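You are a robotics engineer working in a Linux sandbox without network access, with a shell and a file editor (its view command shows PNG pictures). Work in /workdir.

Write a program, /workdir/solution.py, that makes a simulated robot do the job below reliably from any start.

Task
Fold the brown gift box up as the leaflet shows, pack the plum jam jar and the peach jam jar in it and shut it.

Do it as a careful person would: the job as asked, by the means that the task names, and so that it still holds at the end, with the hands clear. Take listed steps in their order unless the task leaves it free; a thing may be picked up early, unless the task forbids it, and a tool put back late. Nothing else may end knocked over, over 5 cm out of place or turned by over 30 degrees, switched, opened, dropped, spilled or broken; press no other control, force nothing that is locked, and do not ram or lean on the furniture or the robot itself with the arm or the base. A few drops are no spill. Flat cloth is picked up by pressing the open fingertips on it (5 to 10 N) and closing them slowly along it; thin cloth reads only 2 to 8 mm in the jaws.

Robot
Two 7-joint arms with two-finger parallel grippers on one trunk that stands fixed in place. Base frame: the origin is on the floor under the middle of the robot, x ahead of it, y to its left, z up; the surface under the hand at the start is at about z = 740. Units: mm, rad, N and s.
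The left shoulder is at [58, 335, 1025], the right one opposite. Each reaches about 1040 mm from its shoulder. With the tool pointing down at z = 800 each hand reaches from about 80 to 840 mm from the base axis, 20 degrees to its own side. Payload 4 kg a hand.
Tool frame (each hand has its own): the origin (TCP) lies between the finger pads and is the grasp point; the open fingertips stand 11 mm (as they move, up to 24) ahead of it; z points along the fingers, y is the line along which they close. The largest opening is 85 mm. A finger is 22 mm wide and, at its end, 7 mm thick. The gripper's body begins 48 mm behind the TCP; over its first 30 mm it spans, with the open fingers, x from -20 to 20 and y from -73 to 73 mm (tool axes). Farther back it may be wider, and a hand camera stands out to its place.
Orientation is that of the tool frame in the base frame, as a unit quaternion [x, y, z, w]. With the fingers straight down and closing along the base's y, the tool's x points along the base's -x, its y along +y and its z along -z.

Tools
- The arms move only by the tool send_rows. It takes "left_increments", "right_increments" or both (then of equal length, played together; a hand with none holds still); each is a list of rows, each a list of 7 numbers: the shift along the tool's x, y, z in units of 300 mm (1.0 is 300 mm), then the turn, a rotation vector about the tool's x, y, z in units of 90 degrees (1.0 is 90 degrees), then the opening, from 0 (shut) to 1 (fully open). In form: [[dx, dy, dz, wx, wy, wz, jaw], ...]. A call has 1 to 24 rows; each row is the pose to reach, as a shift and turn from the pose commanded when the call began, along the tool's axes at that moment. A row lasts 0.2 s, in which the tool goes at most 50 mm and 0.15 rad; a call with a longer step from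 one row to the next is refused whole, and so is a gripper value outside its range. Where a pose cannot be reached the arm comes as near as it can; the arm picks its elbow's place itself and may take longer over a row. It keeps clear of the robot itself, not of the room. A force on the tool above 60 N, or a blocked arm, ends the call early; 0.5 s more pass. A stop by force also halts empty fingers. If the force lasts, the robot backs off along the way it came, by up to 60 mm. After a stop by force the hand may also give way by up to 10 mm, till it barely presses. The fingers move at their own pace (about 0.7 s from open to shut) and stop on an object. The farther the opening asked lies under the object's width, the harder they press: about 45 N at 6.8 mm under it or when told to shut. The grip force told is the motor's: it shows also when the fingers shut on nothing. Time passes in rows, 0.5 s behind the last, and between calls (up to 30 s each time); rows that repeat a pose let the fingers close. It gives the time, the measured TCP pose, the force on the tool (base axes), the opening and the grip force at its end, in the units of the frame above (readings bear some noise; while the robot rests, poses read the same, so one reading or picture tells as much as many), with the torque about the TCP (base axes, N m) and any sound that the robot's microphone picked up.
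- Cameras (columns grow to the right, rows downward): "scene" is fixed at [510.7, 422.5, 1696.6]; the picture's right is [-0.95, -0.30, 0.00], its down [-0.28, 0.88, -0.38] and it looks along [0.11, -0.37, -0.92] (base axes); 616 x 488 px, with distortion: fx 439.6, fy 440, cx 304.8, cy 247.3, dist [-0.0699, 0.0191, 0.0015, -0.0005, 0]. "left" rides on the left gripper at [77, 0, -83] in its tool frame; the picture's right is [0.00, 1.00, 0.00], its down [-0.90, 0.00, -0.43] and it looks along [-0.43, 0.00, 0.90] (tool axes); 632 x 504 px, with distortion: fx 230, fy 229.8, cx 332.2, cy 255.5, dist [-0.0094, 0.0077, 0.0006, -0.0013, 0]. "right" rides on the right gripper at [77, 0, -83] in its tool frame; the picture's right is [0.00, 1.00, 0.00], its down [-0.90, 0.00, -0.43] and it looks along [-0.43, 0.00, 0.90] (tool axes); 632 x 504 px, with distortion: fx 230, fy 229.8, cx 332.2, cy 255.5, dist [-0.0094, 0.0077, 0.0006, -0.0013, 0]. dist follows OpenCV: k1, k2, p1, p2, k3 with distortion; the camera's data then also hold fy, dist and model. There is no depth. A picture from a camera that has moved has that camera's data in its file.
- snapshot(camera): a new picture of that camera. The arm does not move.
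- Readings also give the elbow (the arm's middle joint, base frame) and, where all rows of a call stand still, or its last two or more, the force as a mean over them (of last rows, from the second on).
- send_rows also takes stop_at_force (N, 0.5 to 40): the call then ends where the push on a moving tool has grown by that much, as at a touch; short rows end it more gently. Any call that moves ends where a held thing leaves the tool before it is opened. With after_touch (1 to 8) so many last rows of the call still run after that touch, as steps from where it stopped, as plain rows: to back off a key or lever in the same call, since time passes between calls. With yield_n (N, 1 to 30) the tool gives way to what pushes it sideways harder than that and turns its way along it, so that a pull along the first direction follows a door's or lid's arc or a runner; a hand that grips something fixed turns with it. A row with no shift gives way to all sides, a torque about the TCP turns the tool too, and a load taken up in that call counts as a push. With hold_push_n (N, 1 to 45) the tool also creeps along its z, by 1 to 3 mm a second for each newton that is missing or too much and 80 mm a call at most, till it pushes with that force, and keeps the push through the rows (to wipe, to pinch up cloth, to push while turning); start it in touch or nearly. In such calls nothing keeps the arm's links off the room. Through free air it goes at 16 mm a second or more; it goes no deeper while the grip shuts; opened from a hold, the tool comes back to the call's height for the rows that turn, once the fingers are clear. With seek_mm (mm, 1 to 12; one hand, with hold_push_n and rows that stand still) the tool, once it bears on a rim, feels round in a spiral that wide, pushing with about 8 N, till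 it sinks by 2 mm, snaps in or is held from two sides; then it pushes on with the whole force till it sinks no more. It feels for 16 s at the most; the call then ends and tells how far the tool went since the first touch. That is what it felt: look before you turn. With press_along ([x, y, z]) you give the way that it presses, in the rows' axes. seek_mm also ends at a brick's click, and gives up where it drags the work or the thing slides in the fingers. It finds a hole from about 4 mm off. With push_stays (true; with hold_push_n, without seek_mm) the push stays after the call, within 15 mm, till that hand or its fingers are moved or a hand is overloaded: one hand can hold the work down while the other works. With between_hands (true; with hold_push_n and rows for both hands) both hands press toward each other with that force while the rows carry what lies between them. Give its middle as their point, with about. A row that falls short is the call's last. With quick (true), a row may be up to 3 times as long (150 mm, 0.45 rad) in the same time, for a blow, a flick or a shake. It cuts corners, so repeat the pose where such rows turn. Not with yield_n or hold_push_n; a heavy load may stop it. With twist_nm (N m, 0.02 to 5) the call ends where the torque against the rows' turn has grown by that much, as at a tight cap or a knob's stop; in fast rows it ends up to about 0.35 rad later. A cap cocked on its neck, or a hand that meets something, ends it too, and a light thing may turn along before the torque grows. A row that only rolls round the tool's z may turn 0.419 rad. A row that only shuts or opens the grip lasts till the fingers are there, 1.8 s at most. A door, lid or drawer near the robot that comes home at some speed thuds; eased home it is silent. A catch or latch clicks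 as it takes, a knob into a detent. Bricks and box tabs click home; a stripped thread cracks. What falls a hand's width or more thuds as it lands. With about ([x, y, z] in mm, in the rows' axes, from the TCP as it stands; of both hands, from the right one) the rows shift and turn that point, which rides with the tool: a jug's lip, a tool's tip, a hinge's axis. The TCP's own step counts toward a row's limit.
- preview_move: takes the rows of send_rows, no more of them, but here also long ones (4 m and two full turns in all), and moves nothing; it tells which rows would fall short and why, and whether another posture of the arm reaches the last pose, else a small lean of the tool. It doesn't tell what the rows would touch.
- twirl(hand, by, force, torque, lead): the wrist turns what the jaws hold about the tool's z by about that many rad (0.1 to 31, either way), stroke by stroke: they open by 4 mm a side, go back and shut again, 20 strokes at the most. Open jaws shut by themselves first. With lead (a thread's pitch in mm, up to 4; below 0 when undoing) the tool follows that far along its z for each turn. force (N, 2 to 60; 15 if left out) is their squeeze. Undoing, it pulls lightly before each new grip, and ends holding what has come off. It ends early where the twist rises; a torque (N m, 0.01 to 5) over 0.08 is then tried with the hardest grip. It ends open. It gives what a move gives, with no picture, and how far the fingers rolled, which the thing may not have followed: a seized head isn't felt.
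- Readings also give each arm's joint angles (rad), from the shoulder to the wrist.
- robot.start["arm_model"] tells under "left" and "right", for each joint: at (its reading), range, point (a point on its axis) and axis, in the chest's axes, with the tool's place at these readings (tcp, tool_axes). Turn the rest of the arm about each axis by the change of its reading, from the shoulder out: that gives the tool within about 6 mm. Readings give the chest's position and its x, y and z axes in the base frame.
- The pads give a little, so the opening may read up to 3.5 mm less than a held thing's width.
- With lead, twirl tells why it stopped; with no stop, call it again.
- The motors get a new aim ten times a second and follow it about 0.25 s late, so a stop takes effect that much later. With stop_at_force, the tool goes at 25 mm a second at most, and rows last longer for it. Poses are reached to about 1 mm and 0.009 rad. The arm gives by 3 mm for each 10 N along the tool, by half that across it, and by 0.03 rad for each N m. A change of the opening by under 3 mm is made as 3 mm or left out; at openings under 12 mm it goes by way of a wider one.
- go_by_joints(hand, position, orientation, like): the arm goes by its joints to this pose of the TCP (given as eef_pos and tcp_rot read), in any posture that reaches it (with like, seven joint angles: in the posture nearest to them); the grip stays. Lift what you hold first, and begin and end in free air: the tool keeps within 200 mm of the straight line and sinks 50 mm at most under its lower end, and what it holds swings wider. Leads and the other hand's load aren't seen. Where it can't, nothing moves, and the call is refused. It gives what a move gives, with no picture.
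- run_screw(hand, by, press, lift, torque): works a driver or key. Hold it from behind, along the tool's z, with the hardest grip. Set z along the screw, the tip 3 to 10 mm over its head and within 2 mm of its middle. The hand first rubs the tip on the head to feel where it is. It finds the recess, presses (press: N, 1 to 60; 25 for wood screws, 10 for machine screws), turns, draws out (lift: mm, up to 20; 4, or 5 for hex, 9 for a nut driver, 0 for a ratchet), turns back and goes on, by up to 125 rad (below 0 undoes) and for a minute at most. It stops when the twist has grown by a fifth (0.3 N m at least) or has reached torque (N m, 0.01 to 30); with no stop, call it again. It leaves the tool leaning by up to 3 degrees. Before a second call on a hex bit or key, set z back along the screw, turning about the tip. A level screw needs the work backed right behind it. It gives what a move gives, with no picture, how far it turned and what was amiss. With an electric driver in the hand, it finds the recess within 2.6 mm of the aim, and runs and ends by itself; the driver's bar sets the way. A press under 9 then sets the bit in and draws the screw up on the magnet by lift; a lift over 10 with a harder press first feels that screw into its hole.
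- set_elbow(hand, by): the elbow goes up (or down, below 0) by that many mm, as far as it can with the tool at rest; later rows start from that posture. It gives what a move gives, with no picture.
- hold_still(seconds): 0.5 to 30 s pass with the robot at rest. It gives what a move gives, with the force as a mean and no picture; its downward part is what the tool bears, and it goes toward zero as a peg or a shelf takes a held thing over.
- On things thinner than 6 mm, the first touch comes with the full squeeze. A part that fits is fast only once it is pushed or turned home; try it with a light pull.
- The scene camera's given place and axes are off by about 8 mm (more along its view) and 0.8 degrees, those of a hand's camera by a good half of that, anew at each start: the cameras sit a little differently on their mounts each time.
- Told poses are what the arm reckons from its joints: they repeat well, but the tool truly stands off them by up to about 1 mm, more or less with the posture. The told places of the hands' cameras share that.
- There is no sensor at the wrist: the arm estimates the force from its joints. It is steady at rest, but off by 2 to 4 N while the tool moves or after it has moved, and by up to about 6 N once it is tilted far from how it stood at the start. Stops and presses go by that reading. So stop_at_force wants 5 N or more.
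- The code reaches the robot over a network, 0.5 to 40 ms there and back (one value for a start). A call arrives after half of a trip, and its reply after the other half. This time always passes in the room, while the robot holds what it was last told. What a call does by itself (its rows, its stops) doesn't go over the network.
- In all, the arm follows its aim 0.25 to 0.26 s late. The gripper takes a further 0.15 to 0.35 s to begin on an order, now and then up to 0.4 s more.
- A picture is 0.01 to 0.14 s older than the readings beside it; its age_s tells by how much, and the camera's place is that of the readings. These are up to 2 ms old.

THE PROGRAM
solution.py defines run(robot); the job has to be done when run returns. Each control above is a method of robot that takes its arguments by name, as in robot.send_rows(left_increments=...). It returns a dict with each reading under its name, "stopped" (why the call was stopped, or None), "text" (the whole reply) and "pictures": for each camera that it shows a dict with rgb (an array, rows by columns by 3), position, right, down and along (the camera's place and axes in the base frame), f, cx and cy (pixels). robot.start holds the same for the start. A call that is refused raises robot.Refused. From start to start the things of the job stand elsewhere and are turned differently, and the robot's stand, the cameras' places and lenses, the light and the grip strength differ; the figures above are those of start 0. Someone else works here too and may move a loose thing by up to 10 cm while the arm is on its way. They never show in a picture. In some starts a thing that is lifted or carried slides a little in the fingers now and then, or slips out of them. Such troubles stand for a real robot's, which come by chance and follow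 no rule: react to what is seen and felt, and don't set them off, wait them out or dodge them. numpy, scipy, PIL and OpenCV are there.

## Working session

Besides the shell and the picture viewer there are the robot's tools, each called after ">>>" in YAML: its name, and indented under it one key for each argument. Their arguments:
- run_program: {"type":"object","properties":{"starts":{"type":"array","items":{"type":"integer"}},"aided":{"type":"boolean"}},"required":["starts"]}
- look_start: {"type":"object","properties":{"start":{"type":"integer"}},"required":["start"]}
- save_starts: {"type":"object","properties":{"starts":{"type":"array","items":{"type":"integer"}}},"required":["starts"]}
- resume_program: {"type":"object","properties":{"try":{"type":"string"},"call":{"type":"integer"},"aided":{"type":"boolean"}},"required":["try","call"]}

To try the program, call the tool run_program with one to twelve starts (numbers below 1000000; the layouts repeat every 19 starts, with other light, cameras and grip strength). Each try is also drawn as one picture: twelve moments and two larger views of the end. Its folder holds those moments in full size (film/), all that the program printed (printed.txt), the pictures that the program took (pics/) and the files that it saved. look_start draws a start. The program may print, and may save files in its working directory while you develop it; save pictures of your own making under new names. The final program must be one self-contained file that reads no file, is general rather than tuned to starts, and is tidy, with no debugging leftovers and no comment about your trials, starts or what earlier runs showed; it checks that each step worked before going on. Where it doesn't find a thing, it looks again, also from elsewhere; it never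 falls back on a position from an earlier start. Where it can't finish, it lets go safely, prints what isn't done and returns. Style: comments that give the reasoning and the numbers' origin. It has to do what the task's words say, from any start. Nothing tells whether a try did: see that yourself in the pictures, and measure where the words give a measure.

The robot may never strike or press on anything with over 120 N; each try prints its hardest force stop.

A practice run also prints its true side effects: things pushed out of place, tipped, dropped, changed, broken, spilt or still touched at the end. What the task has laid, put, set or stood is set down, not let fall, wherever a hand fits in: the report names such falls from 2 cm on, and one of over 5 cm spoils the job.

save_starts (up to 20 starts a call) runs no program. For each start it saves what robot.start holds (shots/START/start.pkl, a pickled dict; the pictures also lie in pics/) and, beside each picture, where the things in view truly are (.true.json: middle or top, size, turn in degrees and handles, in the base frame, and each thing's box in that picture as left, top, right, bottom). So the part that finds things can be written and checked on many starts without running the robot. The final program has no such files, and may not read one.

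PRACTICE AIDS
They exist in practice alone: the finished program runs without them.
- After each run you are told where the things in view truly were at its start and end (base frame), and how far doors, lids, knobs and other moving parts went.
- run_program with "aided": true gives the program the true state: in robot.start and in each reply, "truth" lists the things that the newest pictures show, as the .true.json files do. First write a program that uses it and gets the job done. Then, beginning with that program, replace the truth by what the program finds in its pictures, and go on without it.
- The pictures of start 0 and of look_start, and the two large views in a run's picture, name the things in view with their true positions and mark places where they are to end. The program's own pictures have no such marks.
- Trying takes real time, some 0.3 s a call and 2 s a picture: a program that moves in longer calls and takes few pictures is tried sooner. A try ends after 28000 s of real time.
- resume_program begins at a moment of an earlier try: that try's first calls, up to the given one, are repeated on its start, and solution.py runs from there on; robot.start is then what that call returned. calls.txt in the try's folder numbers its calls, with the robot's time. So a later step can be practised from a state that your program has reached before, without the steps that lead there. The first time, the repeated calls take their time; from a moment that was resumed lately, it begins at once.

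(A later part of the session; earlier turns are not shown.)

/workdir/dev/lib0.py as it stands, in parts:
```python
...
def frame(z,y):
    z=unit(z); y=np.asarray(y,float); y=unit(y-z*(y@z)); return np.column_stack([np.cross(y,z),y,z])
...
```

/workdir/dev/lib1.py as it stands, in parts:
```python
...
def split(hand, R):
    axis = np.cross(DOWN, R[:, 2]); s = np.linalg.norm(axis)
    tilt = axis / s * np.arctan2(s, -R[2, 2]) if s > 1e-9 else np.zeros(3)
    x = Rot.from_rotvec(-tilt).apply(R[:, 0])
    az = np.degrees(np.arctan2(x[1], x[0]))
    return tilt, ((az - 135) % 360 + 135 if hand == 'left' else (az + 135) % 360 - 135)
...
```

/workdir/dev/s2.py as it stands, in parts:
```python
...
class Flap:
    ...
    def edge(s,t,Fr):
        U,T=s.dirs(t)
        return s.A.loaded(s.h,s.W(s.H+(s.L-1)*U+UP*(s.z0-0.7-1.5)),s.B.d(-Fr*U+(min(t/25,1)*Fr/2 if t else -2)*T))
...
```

View /workdir/view/a.png

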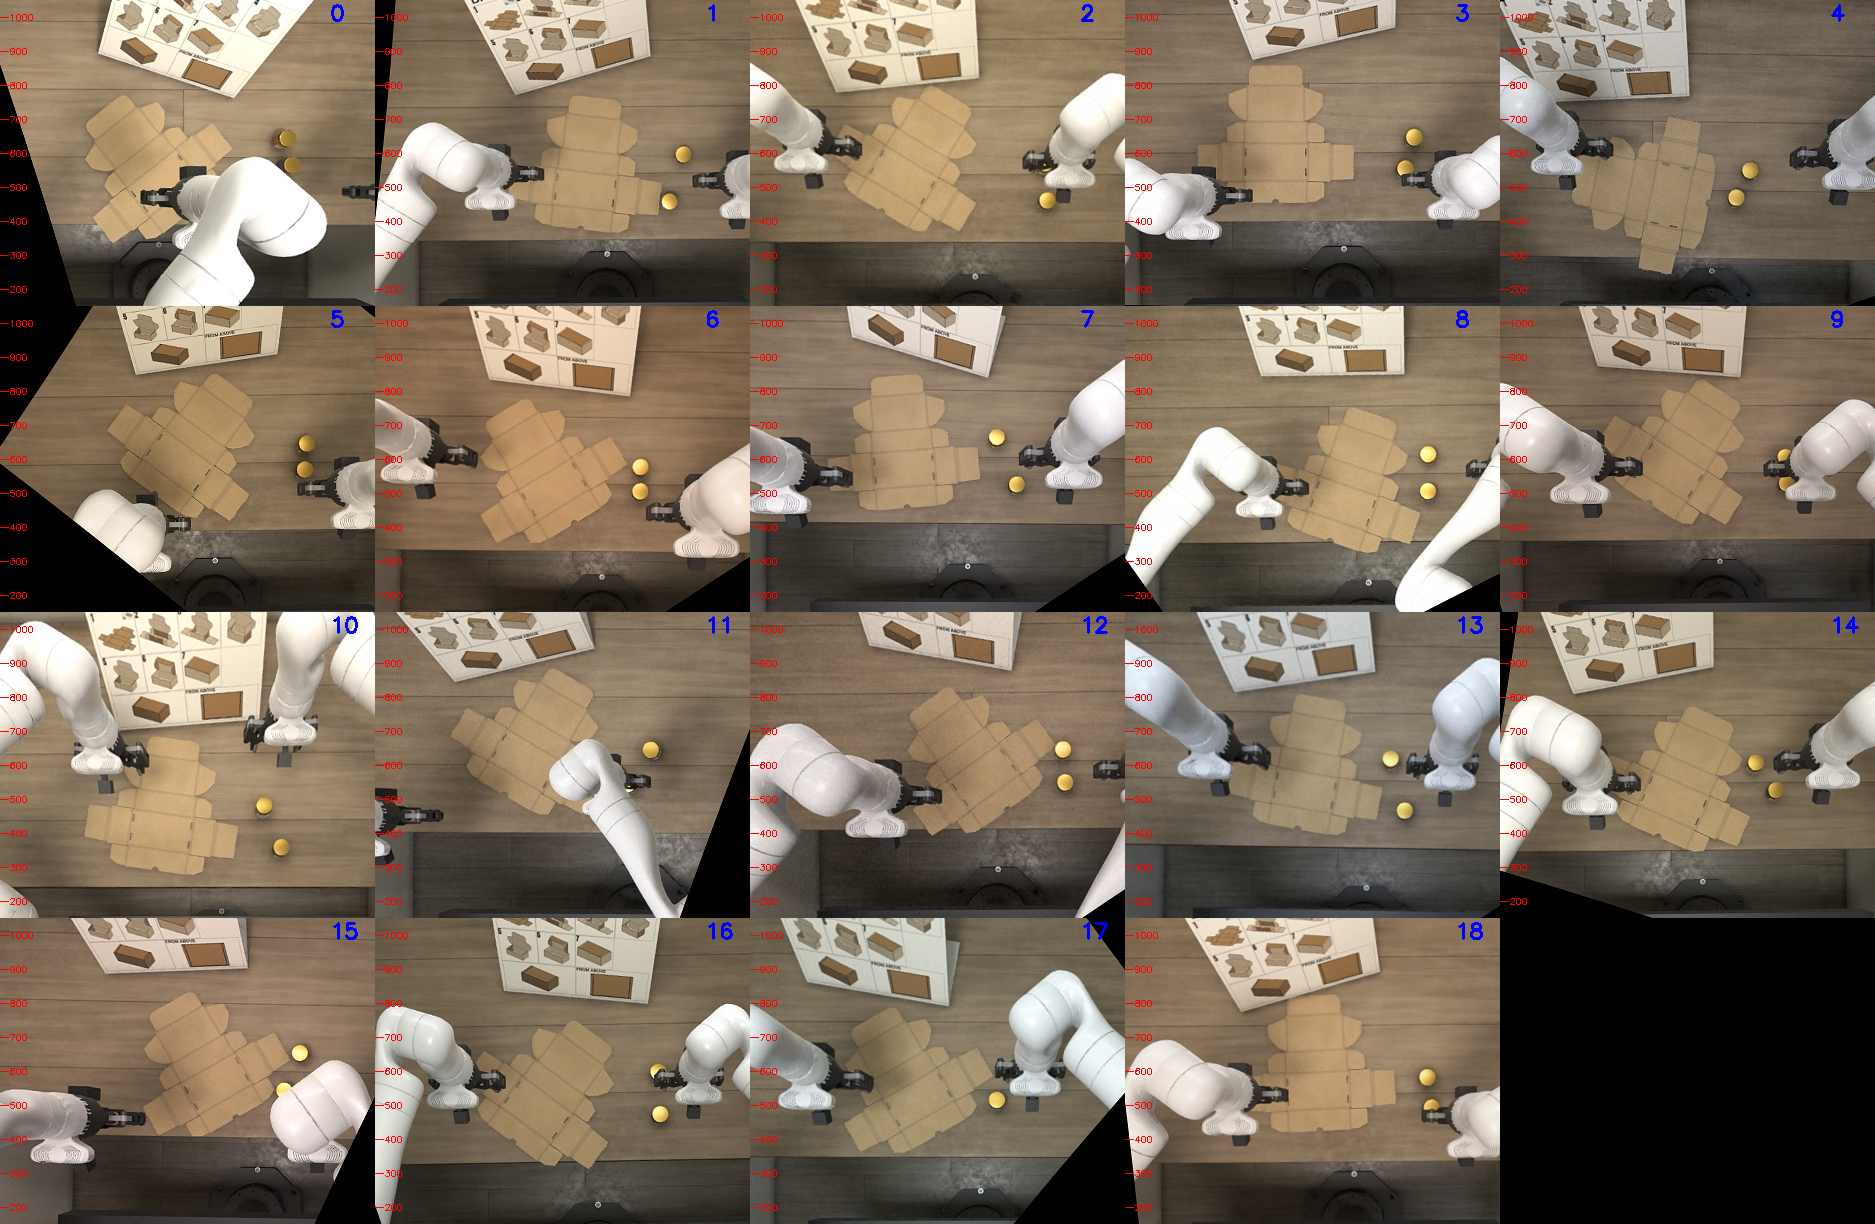

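```bash
mkdir -p /workdir/src; cd /workdir/src
cat > a_geom.py <<'E'
"""Fold the gift box as its leaflet shows, pack the two jam jars and shut the lid.

One hand holds the card while the other folds. After every fold a free hand looks at the box, a
model of the hinged panels is fitted to the picture, and a fold that fell short is made again.

Lengths are in mm, angles in degrees, forces in N. The box's own frame has its origin under the
middle of the bottom panel, X to the right, Y from the front wall to the lid, z up from the table.
"""
import cv2
import numpy as np
from scipy.optimize import least_squares
from scipy.spatial.transform import Rotation

HANDS = ('left', 'right')
SIDE = {'left': -1, 'right': 1}
OTHER = {'left': 'right', 'right': 'left'}
TABLE = 740.0
UP, DOWN = np.array([0., 0., 1.]), np.array([0., 0., -1.])
FRONT, BACK = np.array([0., -1., 0.]), np.array([0., 1., 0.])
RIGHT = np.array([1., 0., 0.])


class Missed(Exception):
    """A stroke did not go as planned; another attempt may."""


class Stuck(Exception):
    """The job cannot go on."""


# ---------------------------------------------------------------------------------- geometry

def vec(*v):
    return np.array(v if len(v) > 1 else v[0], float)


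def unit(v):
    return vec(v) / np.linalg.norm(v)


def sind(a):
    return np.sin(np.radians(a))


def cosd(a):
    return np.cos(np.radians(a))


def rotation(rotvec):
    return cv2.Rodrigues(vec(rotvec))[0]


def turn(axis, angle):
    return rotation(unit(axis) * np.radians(angle))


def steps(a, b, size):
    """Values from a (left out) to b, at most `size` apart."""
    return np.linspace(a, b, int(abs(b - a) / size) + 2)[1:]


def axes(z, x):
    """Tool axes with the fingers along z and the camera on the side of x."""
    z = unit(z)
    x = unit(vec(x) - z * (vec(x) @ z))
    return np.column_stack([x, np.cross(z, x), z])


def lean(ax, ay):
    """Direction of fingers that point down from a wrist leaning by ax toward X and ay toward Y."""
    a = np.hypot(ax, ay)
    return DOWN if a < 1e-9 else -vec(sind(a) * ax / a, sind(a) * ay / a, cosd(a))


def tip_ahead(jaw):
    """How far the fingertips stand ahead of the TCP. They swing on 57 mm links: 11 open, 24 shut."""
    return np.sqrt(57 ** 2 - (jaw / 2 - 5.5) ** 2) - 32.7


class Pose:
    """Place of the TCP, tool axes and jaw opening."""

    def __init__(self, p, R, jaw):
        self.p, self.R, self.jaw = vec(p), np.array(R), float(jaw)

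    def moved(self, shift):
        return Pose(self.p + shift, self.R, self.jaw)

    def back(self, distance):
        return self.moved(-distance * self.R[:, 2])

    def opened(self, jaw):
        return Pose(self.p, self.R, jaw)

    def about(self, point, axis, angle):
        T = turn(axis, angle)
        return Pose(point + T @ (self.p - point), T @ self.R, self.jaw)


class Frame:
    """A frame on the table. At yaw -90 its Y points away from the robot."""

    def __init__(self, x, y, yaw=-90.0):
        self.origin, self.yaw, self.R = vec(x, y, TABLE), yaw, turn(UP, yaw)

    def world(self, points):
        return self.origin + vec(points) @ self.R.T

    def local(self, points):
        return (vec(points) - self.origin) @ self.R

    def tip(self, at, z, x, jaw=0, finger=None):
        """Pose with the point between the fingertips at `at`, or the pad's end of the finger
        that lies on the side `finger`. All arguments are in this frame."""
        R = axes(z, x)
        offset = vec(0, 0, tip_ahead(jaw))
        if finger is not None:
            offset[1] = np.sign(R[:, 1] @ finger) * jaw / 2
        return Pose(self.world(vec(at) - R @ offset), self.R @ R, jaw)


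E
cat > b_box.py <<'E'
# ------------------------------------------------------------------------- the box's panels

CARD = 3.0                          # thickness; the creases lie in the middle of it
JAR_RADIUS, JAR_HEIGHT = 24.0, 46.0


def symmetric(half):
    return half + [(-x, y) for x, y in half[::-1]]


def cut_out():
    """name: (parent, a point of the crease, the way the flat panel leads from it, outline).
    Measured on the flat blank. Panels that come in pairs are named (kind, side)."""
    corner = [(57 + 20 * cosd(a), 257 + 20 * sind(a)) for a in (0, 30, 60, 90)]
    ear = [(90, 56.5), (134, 56.5), (138, 60), (138, 98.5), (115, 112), (90, 113.5)]
    wing = [(82.3, 119), (96.5, 123), (112.5, 134), (124.5, 148), (135.3, 165), (135.3, 197),
            (82.3, 215)]
    panels = {
        'base': (None, (0, 0), (0, 1), symmetric([(93, -54), (93, 54)])),
        'front': ('base', (0, -54), (0, -1), symmetric([(90, -54), (90, -115.5)])),
        'back': ('base', (0, 54), (0, 1), symmetric([(90, 54), (90, 117)])),
        'lid': ('back', (0, 117), (0, 1), symmetric([(82.3, 117), (82.3, 221.5)])),
        'tuck': ('lid', (0, 221.5), (0, 1), symmetric([(77, 221.5)] + corner))}
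    for s in (-1, 1):
        for kind, parent, (x, y), outline in (
                ('front ear', 'front', (90, -54), [(x, -y) for x, y in ear]),
                ('back ear', 'back', (90, 54), ear),
                ('wing', 'lid', (82.3, 117), wing),
                ('outer', 'base', (93, 0), [(93, -55), (156.3, -55), (156.3, 55), (93, 55)]),
                ('top', ('outer', s), (156.3, 0), [(156.3, -51), (163, -51), (163, 51), (156.3, 51)]),
                ('inner', ('top', s), (163, 0), [(163, -51), (222, -48), (222, 48), (163, 51)])):
            panels[kind, s] = (parent, (s * x, y), (s, 0), [(s * x, y) for x, y in outline])
    return panels


PANELS = cut_out()


def placement(name, folds):
    """Rotation and shift that take a panel from the flat blank to its place under these folds."""
    parent, at, way, _ = PANELS[name]
    if parent is None:
        return np.eye(3), np.zeros(3)
    R, shift = placement(parent, folds)
    hinge = vec(*at, CARD / 2)
    T = turn((way[1], -way[0], 0), folds.get(name, 0))
    return R @ T, shift + R @ (hinge - T @ hinge)


def crease(name, folds):
    """A point of the panel's crease, the way the panel leads from it, and its inside's normal."""
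    R, shift = placement(name, folds)
    _, at, way, _ = PANELS[name]
    return R @ vec(*at, CARD / 2) + shift, R @ vec(*way, 0), R[:, 2]


E
cat > d_rig.py <<'E'
# ------------------------------------------------------------------------------------ motion

def line(a, b, step=45):
    """Rows from pose a to pose b, within the limits of 50 mm and 0.15 rad a row."""
    rotvec = Rotation.from_matrix(a.R.T @ b.R).as_rotvec()
    n = int(max(np.linalg.norm(b.p - a.p) / step, np.linalg.norm(rotvec) / 0.14) * 0.999) + 1
    return [Pose(a.p + (b.p - a.p) * k / n, a.R @ rotation(rotvec * k / n), b.jaw)
            for k in range(1, n + 1)]


def tilt_and_roll(hand, R):
    """An orientation as a tilt from straight down and the bearing of the camera. The bearing is
    counted so that a roll never passes the stop of the last joint, on the arm's outer side."""
    axis = np.cross(DOWN, R[:, 2])
    sine = np.linalg.norm(axis)
    tilt = axis / max(sine, 1e-9) * np.arctan2(sine, -R[2, 2])
    x = rotation(-tilt) @ R[:, 0]
    stop = -135 * SIDE[hand]
    return tilt, (np.degrees(np.arctan2(x[1], x[0])) - stop) % 360 + stop


def swing(hand, a, b, roll_first):
    """Rows for a long move. The camera sweeps a wide circle in a roll, so the hand rolls on the
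    spot at the free end of the way, where a row may also turn farther (0.419 rad)."""
    (tilt_a, roll_a), (tilt_b, roll_b) = tilt_and_roll(hand, a.R), tilt_and_roll(hand, b.R)

    def pose(p, tilt, roll):
        return Pose(p, rotation(tilt) @ axes(DOWN, (cosd(roll), sind(roll), 0)), b.jaw)

    n = int(max(np.linalg.norm(b.p - a.p) / 45, np.linalg.norm(tilt_b - tilt_a) / 0.125)) + 1
    way = [pose(a.p + (b.p - a.p) * k / n, tilt_a + (tilt_b - tilt_a) * k / n,
                roll_b if roll_first else roll_a) for k in range(1, n + 1)]
    p, tilt = (a.p, tilt_a) if roll_first else (b.p, tilt_b)
    rolls = [pose(p, tilt, roll) for roll in steps(roll_a, roll_b, 22)]
    return rolls + way if roll_first else way + rolls


class Arm:
    """An arm's kinematics in the base frame, from robot.start['arm_model']."""

    def __init__(self, start, hand):
        model = start['arm_model'][hand]
        chest, origin = vec(start['chest axes']), vec(start['chest position'])
        self.at, (self.low, self.high) = vec(model['at']), vec(model['range']).T
        self.points, self.axes = vec(model['point']) @ chest + origin, vec(model['axis']) @ chest
        self.tcp, self.R = vec(model['tcp']) @ chest + origin, (vec(model['tool_axes']) @ chest).T
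        self.side = SIDE[hand]

    def forward(self, joints):
        """TCP, tool axes, Jacobian, and the places of the joints."""
        R, shift, points, axes_now = np.eye(3), np.zeros(3), [], []
        for point, axis, angle in zip(self.points, self.axes, joints - self.at):
            points.append(R @ point + shift)
            axes_now.append(R @ axis)
            T = rotation(axes_now[-1] * angle)
            R, shift = T @ R, T @ (shift - points[-1]) + points[-1]
        p, points, axes_now = R @ self.tcp + shift, vec(points), vec(axes_now)
        return p, R @ self.R, np.hstack([np.cross(axes_now, p - points), axes_now]).T, points

    def swivel(self, joints):
        """How far the elbow is swung outward from straight up, about shoulder and wrist."""
        shoulder, elbow, wrist = self.forward(joints)[3][[1, 3, 5]]
        way = unit(wrist - shoulder)
        up = unit(UP - way * way[2])
        outward = np.cross(way, up) * self.side
        return np.degrees(np.arctan2((elbow - shoulder) @ outward, (elbow - shoulder) @ up))

    def posture(self, pose, swivel, near):
        """Joint angles close to `near` that reach the pose with this swivel."""
        def miss(joints):
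            p, R = self.forward(joints)[:2]
            return np.r_[(p - pose.p) / 300, Rotation.from_matrix(R @ pose.R.T).as_rotvec(),
                         (self.swivel(joints) - swivel) / 2000]

        low, high = self.low + 0.1, self.high - 0.1
        return least_squares(miss, np.clip(near, low + 0.01, high - 0.01), bounds=(low, high),
                             max_nfev=40).x


class Rig:
    """Drives both hands by poses in the base frame, and remembers what each was last told."""

    def __init__(self, robot):
        self.robot, self.now, self.clicks = robot, robot.start, 0
        self.arms = {h: Arm(robot.start, h) for h in HANDS}
        self.aim = {h: self.pose(h) for h in HANDS}

    def pose(self, hand):
        R = Rotation.from_quat(self.now[hand + '_tcp_rot']).as_matrix()
        return Pose(self.now[hand + '_eef_pos'], R, min(85, self.opening(hand)))

    def opening(self, hand):
        return self.now[hand + '_opening']

    def joints(self, hand):
        return vec(self.now[hand + '_joint angles'])

    def note(self, reply):
        self.now = reply
        self.clicks += reply['text'].count('click')

    def send(self, paths, **options):
        """One call. Returns why it ended early, or None."""
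        for hand, path in paths.items():
            a = self.aim[hand]
            options[hand + '_increments'] = [
                np.r_[a.R.T @ (q.p - a.p) / 300,
                      Rotation.from_matrix(a.R.T @ q.R).as_rotvec() / (np.pi / 2),
                      np.clip(q.jaw / 85, 0, 1)].tolist() for q in path]
        try:
            self.note(self.robot.send_rows(**options))
        except self.robot.Refused as refusal:
            return f'refused: {refusal}'
        why = self.now['stopped']
        for hand in HANDS:
            if hand in paths:
                self.aim[hand] = paths[hand][-1]
            # After a stop, and where it fell short, a hand counts from where it stands.
            if self.now['stopped'] or f'{hand} hand out of reach' in self.now['text']:
                self.aim[hand] = self.pose(hand).opened(self.aim[hand].jaw)
                why = why or f'the {hand} hand is out of reach'
        return why

    def play(self, paths, **options):
        """Plays rows of any number. Card that slides along the pads stops a call as a lost load
        would; such a call is taken up again at the row it had come to."""
        resumed = 0
        while any(paths.values()):
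            n = min(24, max(map(len, paths.values())))
            paths = {h: path + [(path or [self.aim[h]])[-1]] * (n - len(path))
                     for h, path in paths.items()}
            why = self.send({h: path[:n] for h, path in paths.items()}, **options)
            if why and 'left the tool' in why and resumed < 4 and not self.carrying:
                resumed += 1
                row = min(n, int(why.split('row ')[1].split()[0]))
                paths = {h: line(self.aim[h], path[row - 1]) + path[row:]
                         for h, path in paths.items()}
            elif why:
                raise Missed(why)
            else:
                paths = {h: path[n:] for h, path in paths.items()}

    carrying = False

    def route(self, hand, way, step=45, start=None):
        rows = [start or self.aim[hand]]
        for pose in way:
            rows += line(rows[-1], pose, step)
        return rows[1:]

    def go(self, hand, *way, step=45, **options):
        self.play({hand: self.route(hand, way, step)}, **options)

    def approach(self, goals, back=60):
        """From free air to a point behind each goal, and slowly in along the fingers."""
        self.play({h: swing(h, self.aim[h], goal.back(back), True) + line(goal.back(back), goal, 15)
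                   for h, goal in goals.items()})

    def wait(self, seconds):
        self.note(self.robot.hold_still(seconds=seconds))

    def loaded(self, hand, pose, force):
        """The aim at which a hand that is held back at `pose` exerts `force`. The arm gives in
        its joints (rad per N mm, big and small motors) and by 0.2 to 0.33 mm/N in its wrist."""
        jacobian = self.arms[hand].forward(self.joints(hand))[2]
        give = jacobian @ (np.repeat([0.96e-6, 1.75e-6], [4, 3]) * (jacobian[:3].T @ force))
        z = pose.R[:, 2]
        return Pose(pose.p + give[:3] + 0.2 * force + 0.13 * z * (z @ force),
                    rotation(give[3:]) @ pose.R, pose.jaw)

    def raise_elbow(self, hand):
        """The elbow drifts as the hand moves about. A little outward of straight up it is clear
        of the room and of the other arm, and the wrist has all its range."""
        arm, pose = self.arms[hand], self.aim[hand]
        if abs(arm.swivel(self.joints(hand)) - 20) < 30:
            return
        try:
            self.note(self.robot.go_by_joints(
                hand=hand, position=pose.p.tolist(),
                orientation=Rotation.from_matrix(pose.R).as_quat().tolist(),
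                like=arm.posture(pose, 20, self.joints(hand)).tolist()))
        except self.robot.Refused:
            pass


E
cat > e_job.py <<'E'
# ----------------------------------------------------------------------------------- strokes

# Card springs back: a crease keeps about 0.58 of the widest angle at which it has been held for
# some seconds. A fold that is to rest square is therefore taken to 150 degrees and more.
DWELL = 6


def finger_on(box, at, push, z, x):
    """Shut fingers (22 by 13 mm at the tip) that lie against a face at `at` and push along `push`."""
    m = axes(z, x).T @ push
    clear = 11 * abs(m[0]) + max(6.5 * abs(m[1]), 12 * abs(m[1]) - 8 * m[2])
    return box.tip(at - push * clear, z, x)


def pinch(box, at, z, x, width=CARD):
    """Jaws told to shut on something of this width, with the fingertips at `at`."""
    return box.tip(at, z, x, width).opened(0)


class EdgeLift:
    """Raises a flat panel. No finger gets under card that lies on the table, so the pad of an
    open hand is pressed against the panel's cut edge and takes it up by friction. From 60
    degrees on the same finger pushes the panel's underside."""

    def __init__(self, rig, box, hand, name, length, along, camera):
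        self.rig, self.box, self.hand, self.length, self.camera = rig, box, hand, length, camera
        hinge, self.way, _ = crease(name, {})
        self.hinge = hinge + along

    def finger(self, at, tilt=6):
        return self.box.tip(at, lean(*self.way[:2] * tilt), self.camera, 30, finger=self.way)

    def directions(self, angle):
        return (self.way * cosd(angle) + UP * sind(angle),
                UP * cosd(angle) - self.way * sind(angle))

    def beside(self, z):
        return self.finger(self.hinge + self.way * (self.length + 5) + UP * (z - CARD / 2))

    def lift(self, force):
        """From a fingertip that has been set down beside the edge."""
        floor = min(1.5, self.rig.pose(self.hand).p[2] - self.beside(0).p[2]) - 0.7
        way = []
        for angle in (0, 0, 2, 5, 10, 15, 20, 25, 32, 40, 48, 55):
            out, up = self.directions(angle)
            rise = min(angle / 25, 1) * force / 2 if angle else -2
            at = self.hinge + (self.length - 1) * out + UP * (floor - CARD / 2)
            way.append(self.rig.loaded(self.hand, self.finger(at),
                                       self.box.R @ (rise * up - force * out)))
        self.rig.go(self.hand, *way, step=6)

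    def face(self, angle, force):
        out, up = self.directions(angle)
        at = self.hinge + (self.length - 15) * out - CARD / 2 * up
        pose = self.finger(at, np.interp(angle, [70, 110], [6, 12]))
        return self.rig.loaded(self.hand, pose, self.box.R @ (force * up))

    def bend(self, top, force, dwell):
        self.rig.go(self.hand, *[self.face(a, force) for a in steps(60, top, 10)], step=12)
        self.rig.wait(dwell)
        clear = self.face(55, 0)
        self.rig.go(self.hand, *[self.face(a, force) for a in steps(top, 70, 15)], clear,
                    clear.moved(30 * UP), step=20)


def sweep_angles(now, top):
    """The angles of a stroke that begins well behind a flap and folds it to `top`."""
    return steps(now - 50, top, 15)


def ear_stroke(box, side, wall, now, top):
    """A fingertip folds an ear about its upright crease. At the back ear the hand leans outward
    and then forward, to stay under the lid's wing."""
    name, way = (wall + ' ear', side), []
    for angle in sweep_angles(now, top):
        folds = {'front': 90, 'back': np.interp(angle, [0, 30], [88, 90]), name: angle}
        hinge, out, push = crease(name, folds)
        if wall == 'front':
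            z = lean(side * 25, np.interp(angle, [90, 150], [0, 8]))
        else:
            z = lean(side * np.interp(angle, [20, 110], [49, 36]),
                     np.interp(angle, [20, 110, 150], [0, -26, -30]))
        at = hinge + np.interp(angle, [0, 60], [33, 29]) * out + 30 * crease(wall, folds)[1]
        way.append((angle, finger_on(box, at - CARD / 2 * push, push, z, UP)))
    return way


def wing_stroke(box, side, now):
    """The same for a wing of the upright lid; the hand leans so as to pass under the tuck flap."""
    name, way = ('wing', side), []
    for angle in sweep_angles(now, 155):
        hinge, out, push = crease(name, {'back': 89, name: angle})
        z = lean(side * np.interp(angle, [20, 110], [60, 54]),
                 np.interp(angle, [20, 110, 150], [0, -30, -38]))
        at = hinge + np.interp(angle, [0, 60], [36, 33]) * out + 48 * UP
        way.append((angle, finger_on(box, at - CARD / 2 * push, push, z, UP)))
    return way


def tuck_stroke(box, now):
    way = []
    for angle in sweep_angles(now, 145):
        hinge, out, push = crease('tuck', {'back': 89, 'tuck': angle})
        z = lean(-10, np.interp(angle, [60, 140], [0, -12]))
        way.append((angle, finger_on(box, hinge + 38 * out - CARD / 2 * push, push, z, BACK)))
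    return way


def side_wall_hand(box, side, x, z, jaw, tilt, finger):
    """A hand at a side wall, its jaws across it. It leans forward, for its camera's sake."""
    R = turn(BACK, side * tilt) @ turn(RIGHT, 14)
    return box.tip((side * x, -12, z), R @ DOWN, R @ BACK, jaw, finger=side * finger * RIGHT)


def roll_stroke(box, side):
    """The inner finger carries the side's flap up and over; the jaws open meanwhile, so that the
    outer finger stands the outer wall up. Each entry is X, z, opening and outward tilt."""
    return [side_wall_hand(box, side, *entry, finger=-1) for entry in (
        (250, 60, 0, 50), (186, 56, 0, 50), (160, 58, 0, 50), (140, 76, 15, 50), (120, 88, 32, 48),
        (100, 92, 46, 45), (70, 88, 58, 42))]


def crimp_stroke(box, side):
    """With the outer finger on the outer wall the hand swings upright and shuts, which turns the
    inner wall down into the box. The fingers rise at the end, or they would drag it too low."""
    return [side_wall_hand(box, side, 95, z, jaw, tilt, finger=1) for jaw, tilt, z in (
        (58, 36, 32), (51, 28, 34), (45, 20, 34), (39, 12, 31), (34, 5, 26), (30, 0, 21),
        (26, 0, 21), (22, 0, 23), (18, 0, 25), (14, 0, 27))]


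def saddle(box, lid, tuck):
    """Open fingers astride the corner of lid and tuck flap. The front finger bears on the flap,
    34 mm from its crease or less where the rear finger has come to bear on the lid."""
    folds, jaw = {'back': 89.5, 'lid': lid, 'tuck': tuck}, 44
    lid_normal = crease('lid', folds)[2]
    corner, out, normal = crease('tuck', folds)
    slack = (CARD / 2 * normal - jaw * BACK) @ lid_normal - CARD / 2
    at = corner - CARD / 2 * normal + min(34, slack / (out @ lid_normal)) * out
    return box.tip(at, DOWN, RIGHT, jaw, finger=FRONT)


def on_lid(box, lid, y, jaw):
    """The rear finger on the lid's outside, at this Y."""
    hinge, out, normal = crease('lid', {'back': 89.5, 'lid': lid})
    face = hinge - CARD / 2 * normal
    return box.tip(face + (y - face[1]) / out[1] * out, DOWN, RIGHT, jaw, finger=BACK)


# --------------------------------------------------------------------------------------- job

class Job:
    def __init__(self, robot):
        self.rig = Rig(robot)
        self.eyes = Eyes(robot, self.rig)
        self.holding = {}               # hand: its pose without load, and its opening to let go
        self.perched = set()            # the hands that stand at their lookouts

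    @property
    def box(self):
        return self.eyes.box

    def fold(self, name):
        return self.eyes.folds[name]

    def lookout(self, hand):
        """Beside and above the box, clear of every panel, with all of it in the camera's view."""
        side = SIDE[hand]
        return self.box.tip((side * 195, -20, 155), lean(side * 50, 0), UP, 85)

    def look(self, *changed):
        self.eyes.look([h for h in HANDS if h in self.perched], changed)

    def approach(self, goals, back=60):
        self.perched -= set(goals)
        self.rig.approach(goals, back)

    def withdraw(self, *hands):
        """Lets go of what these hands hold, and takes them out along their fingers to their
        lookouts."""
        rig, paths = self.rig, {}
        for hand in set(hands) - self.perched:
            way = [rig.aim[hand]]
            if hand in self.holding:
                pose, jaw = self.holding.pop(hand)
                way = [pose] + [pose.opened(jaw)] * (3 if jaw else 0)
            out = way[-1].back(70)
            paths[hand] = (rig.route(hand, way + [out], 25)
                           + swing(hand, out, self.lookout(hand).opened(out.jaw), False)
                           + [self.lookout(hand)] * 3)
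        rig.play(paths)
        for hand in paths:
            rig.raise_elbow(hand)
            self.perched.add(hand)

    def attempt(self, what, done, stroke, hands, changed=(), tries=3):
        """Makes a stroke and looks at its result, till that is good."""
        for _ in range(tries):
            if done():
                return
            try:
                stroke()
            except Missed as why:
                print(f'{what}: {why}')
            self.withdraw(*hands)
            self.look(*changed)
        if not done():
            raise Stuck(f'could not {what}')

    def take(self, hand, what, grip, jaw, force, widths, lead=()):
        """Pinches the card at grip() and presses it onto the table."""
        for _ in range(3):
            pose = grip()
            way = [*(q() for q in lead), pose]
            try:
                self.approach({hand: way[0].opened(jaw)})
                self.holding[hand] = pose, jaw
                self.rig.go(hand, *way[:-1], pose, pose, pose)
                if widths[0] < self.rig.opening(hand) < widths[1]:
                    return self.press(hand, pose, force)
            except Missed as why:
                print(f'take {what}: {why}')
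            self.withdraw(hand)
            self.look()
        raise Stuck(f'could not take {what}')

    def press(self, hand, pose, force):
        self.rig.go(hand, *[self.rig.loaded(hand, pose, f * force * DOWN) for f in (0.5, 1)])

    # ---- the flat blank

    def survey(self):
        self.eyes.survey()

    def square_up(self):
        """Slides the blank to where both hands reach all round it, its front wall to the robot."""
        def placed():
            home = self.eyes.home()
            return (np.abs(home.origin - self.box.origin) < (7, 15, 1)).all() and abs(home.yaw - self.box.yaw) < 4

        self.attempt('square up the blank', placed, self.drag, HANDS)
        self.withdraw(*HANDS)

    def drag(self):
        """Two fingertips grip the card better than the table does."""
        def hands(frame, z):
            return {h: frame.tip((SIDE[h] * 125, 0, z), DOWN, frame.R.T @ (-1, 0, 0)) for h in HANDS}

        self.approach(hands(self.box, 8))
        way = [hands(frame, -4) for frame in self.eyes.way_home()]
        self.rig.play({h: self.rig.route(h, [way[0][h]], 5) + self.rig.route(h, [w[h] for w in way[1:]], 15, way[0][h])
                       for h in HANDS})
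        self.eyes.box = self.eyes.home()

    def start_lift(self, lift, holder, hold):
        """Sets one fingertip down beside an edge while the other hand presses on the bottom."""
        self.approach({holder: hold.back(3), lift.hand: lift.beside(3)})
        self.holding[holder] = hold, 0
        push = DOWN + 0.33 * hold.R[:, 2] * (1, 1, 0)
        self.rig.play({holder: [self.rig.loaded(holder, hold, f * push) for f in (21, 35)],
                       lift.hand: [lift.beside(-1), lift.beside(-3)]})

    def front_wall(self):
        def stroke():
            lift = EdgeLift(self.rig, self.box, 'right', 'front', 61.5, 25 * RIGHT, -RIGHT)
            self.start_lift(lift, 'left', self.box.tip((0, 40, 7.6), lean(0, 25), BACK))
            lift.lift(10)
            lift.bend(142, 4, DWELL)

        self.attempt('fold up the front wall', lambda: self.fold('front') > 70, stroke, HANDS, ['front'])

    def back_wall(self):
        """The lid hides the back wall's edge, so the wall is swung by its left ear."""
        ear = 'back ear', -1

        def raise_ear():
            lift = EdgeLift(self.rig, self.box, 'left', ear, 48, 25 * BACK, BACK)
            self.start_lift(lift, 'right', self.box.tip((30, 0, 6.8), lean(20, 0), -RIGHT))
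            lift.lift(8)
            lift.bend(118, 2, 0.5)

        def grip(wall, angle):
            folds = {'back': wall, ear: angle}
            hinge, out, _ = crease(ear, folds)
            along = crease('back', folds)[1]
            return pinch(self.box, hinge + 17 * out + 28 * along, -cosd(27) * out - sind(27) * along,
                         cosd(27) * along - sind(27) * out)

        def swing_wall():
            self.attempt('raise a back ear', lambda: self.fold('back') > 45 or self.fold(ear) > 35,
                         raise_ear, HANDS, [ear])
            wall, angle = self.fold('back'), self.fold(ear)
            self.take('left', 'the back ear', lambda: grip(wall, angle), 22, 0, (1.5, 6))
            # The ear is turned flat and then outward on the way, to stay clear of the bottom.
            ears = [wall, max(90, wall + 10), 135, 154], [angle, 0, -15, -36]
            self.rig.go('left', *[grip(a, np.interp(a, *ears)) for a in steps(wall, 154, 6)])
            self.rig.wait(8)
            self.rig.go('left', *[grip(a, np.interp(a, [90, 135, 154], [0, -15, -36])) for a in steps(154, 88, 6)])
            self.holding['left'] = grip(88, 0), 22

        self.attempt('fold up the back wall', lambda: self.fold('back') > 82, swing_wall, HANDS, ['back', ear])

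    # ---- the tray

    def sweep(self, hand, way, away):
        """Runs a fingertip along a stroke, dwells, and comes back behind the flap."""
        self.approach({hand: way[0][1]})
        self.rig.go(hand, *[pose for _, pose in way[1:]], step=12)
        self.rig.wait(DWELL)
        home = [pose for angle, pose in way[::-1] if angle > 80]
        self.rig.go(hand, *home, home[-1].moved(self.box.R @ away))

    def fold_ears(self, hand, top, least):
        """The back ear goes first, since its stroke would brush a folded front ear."""
        side = SIDE[hand]
        for wall in ('back', 'front'):
            ear = wall + ' ear', side
            self.attempt(f'fold in the {hand} {wall} ear', lambda: self.fold(ear) > least,
                         lambda: self.sweep(hand, ear_stroke(self.box, side, wall, self.fold(ear), top), 15 * side * RIGHT),
                         [hand], [ear])

    def right_ears(self):
        """With these two ears pinched together, one hand holds both long walls upright."""
        def front_wall(angle):
            hinge, out, _ = crease('front', {'front': angle})
            return pinch(self.box, hinge + 40 * out - 42 * RIGHT, sind(30) * RIGHT - cosd(30) * out, RIGHT)

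        def ears(x, jaw=CARD):
            return self.box.tip((x, 11, 28), lean(0, -36), FRONT, jaw)

        self.take('left', 'the front wall', lambda: front_wall(90), 26, 20, (1.5, 6),
                  [lambda: front_wall(self.fold('front'))] * 2)
        self.look('front')
        self.fold_ears('right', 143, 62)
        self.take('right', 'the right ears', lambda: ears(90).opened(0), 44, 20, (1.5, 8),
                  [lambda: ears(96, 44), lambda: ears(94, 28), lambda: ears(92, 14)])
        self.holding['right'] = self.holding['right'][0], 40
        self.withdraw('left')
        self.look()

    def side_wall(self, hand):
        """Folds in the ears, rolls the side's flap over them and presses its tabs home."""
        side, holder, rig = SIDE[hand], OTHER[hand], self.rig
        chain = [(kind, side) for kind in ('outer', 'top', 'inner')]

        def locked():
            return self.fold(chain[0]) > 83 and abs(self.fold(chain[1]) + self.fold(chain[2]) - 180) < 15

        def roll():
            # An ear that rests under 85 degrees wedges the outer wall.
            if self.fold(chain[0]) < 20:
                self.fold_ears(hand, 155, 84)
            hold, way = self.holding[holder][0], roll_stroke(self.box, side)
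            # The holder tips the box, so that a finger gets under the flap above any jar.
            tipped = [hold.about(self.box.world((-side * 94, 0, 0)), self.box.R @ (side * FRONT), a)
                      for a in np.linspace(0, 22, 7)]
            self.approach({hand: way[0]}, back=0)
            rig.go(holder, *tipped)
            try:
                rig.go(hand, way[1], step=20)
            finally:
                rig.go(holder, *tipped[::-1])
                self.press(holder, hold, 20)
            crimp = crimp_stroke(self.box, side)
            rig.go(hand, *way[2:], *crimp[:6], step=10)
            shut = side_wall_hand(self.box, side, 94.7, 28, 9.7, 0, finger=1)
            rig.go(hand, *[pose for pose in crimp[6:] + [shut.opened(0)] for _ in range(2)])
            rig.go(hand, *[shut.opened(30)] * 3, shut.opened(30).back(70), step=25)

        def press_home():
            top = self.box.tip((side * 87, -12, 67), lean(0, -14), FRONT)
            self.approach({hand: top.back(2)})
            self.press(hand, top, 25)
            rig.wait(2)

        self.attempt(f'roll the {hand} side wall', locked, roll, [hand], chain)
        press_home()
        self.withdraw(hand)
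        self.look(*chain)

    def left_wall(self):
        self.side_wall('left')

    def right_wall(self):
        self.take('left', 'the left wall', lambda: pinch(self.box, (-89.8, 0, 38), lean(0, -14), FRONT, 9.7), 30, 20, (6, 14))
        self.withdraw('right')
        self.look(('front ear', 1), ('back ear', 1))
        self.side_wall('right')
        self.withdraw('left')
        self.look()

    # ---- the jars

    def pack(self):
        for x in (-33, 33):
            self.attempt('pack a jar', lambda: self.eyes.jar_at(x), lambda: self.carry_jar(x), ['right'])

    def carry_jar(self, x):
        def grip(frame, x, y, z, jaw):
            """Round the glass at half its height; the lean keeps the hand clear of the lid."""
            return frame.tip((x, y + 6, z), lean(0, -15), FRONT, 46).opened(jaw)

        rig, jar = self.rig, Frame(*self.eyes.next_jar())
        self.approach({'right': grip(jar, 0, 0, 90, 72)}, back=0)
        jar = Frame(*self.eyes.next_jar())
        rig.go('right', grip(jar, 0, 0, 70, 72), grip(jar, 0, 0, 22, 72), step=15)
        rig.go('right', *[grip(jar, 0, 0, 22, 0)] * 3)
        rig.go('right', grip(jar, 0, 0, 105, 0), grip(self.box, 200, -15, 105, 0), grip(self.box, x, -4, 105, 0),
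               grip(self.box, x, -2, 45, 0), step=30)
        rig.go('right', grip(self.box, x, -2, 23, 0), step=6)
        rig.go('right', *[grip(self.box, x, -2, 25, 56)] * 4, grip(self.box, x, -2, 50, 56))

    # ---- the lid

    def lid_flaps(self):
        def lid():
            hinge, out, _ = crease('lid', {'back': 89})
            return pinch(self.box, hinge + 68 * out + 68 * RIGHT, -cosd(60) * out - sind(60) * RIGHT, out)

        def tuck():
            hinge, out, _ = crease('tuck', {'back': 89, 'tuck': self.fold('tuck') - 3})
            return pinch(self.box, hinge + 37 * out - 46 * RIGHT, sind(80) * RIGHT - cosd(80) * out, -out)

        self.take('right', 'the lid', lid, 36, 15, (1.5, 6))
        self.look()
        self.attempt('fold the tuck flap', lambda: self.fold('tuck') > 70,
                     lambda: self.sweep('left', tuck_stroke(self.box, self.fold('tuck')), 15 * UP), ['left'], ['tuck'])
        self.fold_wing('left')
        self.withdraw('right')
        self.look()
        self.take('left', 'the tuck flap', tuck, 20, 10, (1.5, 6))
        self.look()
        self.fold_wing('right')
        self.withdraw('left')
        self.look()

    def fold_wing(self, hand):
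        side = SIDE[hand]
        wing = 'wing', side
        self.attempt(f'fold in the {hand} wing', lambda: self.fold(wing) > 84,
                     lambda: self.sweep(hand, wing_stroke(self.box, side, self.fold(wing)), 15 * side * RIGHT), [hand], [wing])

    def shut(self):
        """The tuck flap's end clears the front wall only if the flap is bent past 105 degrees. One
        finger bends it to 118 and so takes the lid down as well; that push is downward and keeps
        the box in place. With the flap's end inside, the jaws open and the other finger goes on."""
        def stroke():
            way = [saddle(self.box, lid, tuck) for lid, tuck in (
                (0, 66), (0, 80), (3, 88), (8, 96), (15, 104), (22, 112), (30, 118), (38, 118), (46, 118),
                (52, 118), (58, 118), (62, 116), (65, 114))]
            way += [on_lid(self.box, lid, y, jaw) for lid, y, jaw in (
                (66, 1, 51), (68, 1, 58), (70, 1, 65), (73, 1, 72), (76, 1, 79), (80, 1, 85), (85, 0, 85), (90, 0, 85))]
            self.approach({'left': way[0]})
            self.rig.go('left', *[pose for pose in way[1:] for _ in range(2)], step=8)
            self.press('left', way[-1], 14)
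            self.rig.wait(2)
            self.rig.go('left', way[-1].back(20), step=5)

        self.attempt('shut the lid', lambda: self.fold('lid') > 85, stroke, ['left'], ['lid', 'tuck'])


STEPS = (Job.survey, Job.square_up, Job.front_wall, Job.back_wall, Job.right_ears, Job.left_wall,
         Job.right_wall, Job.pack, Job.lid_flaps, Job.shut)


def run(robot):
    job = Job(robot)
    for step in STEPS:
        step(job)
E
```

```text
(no output)
```

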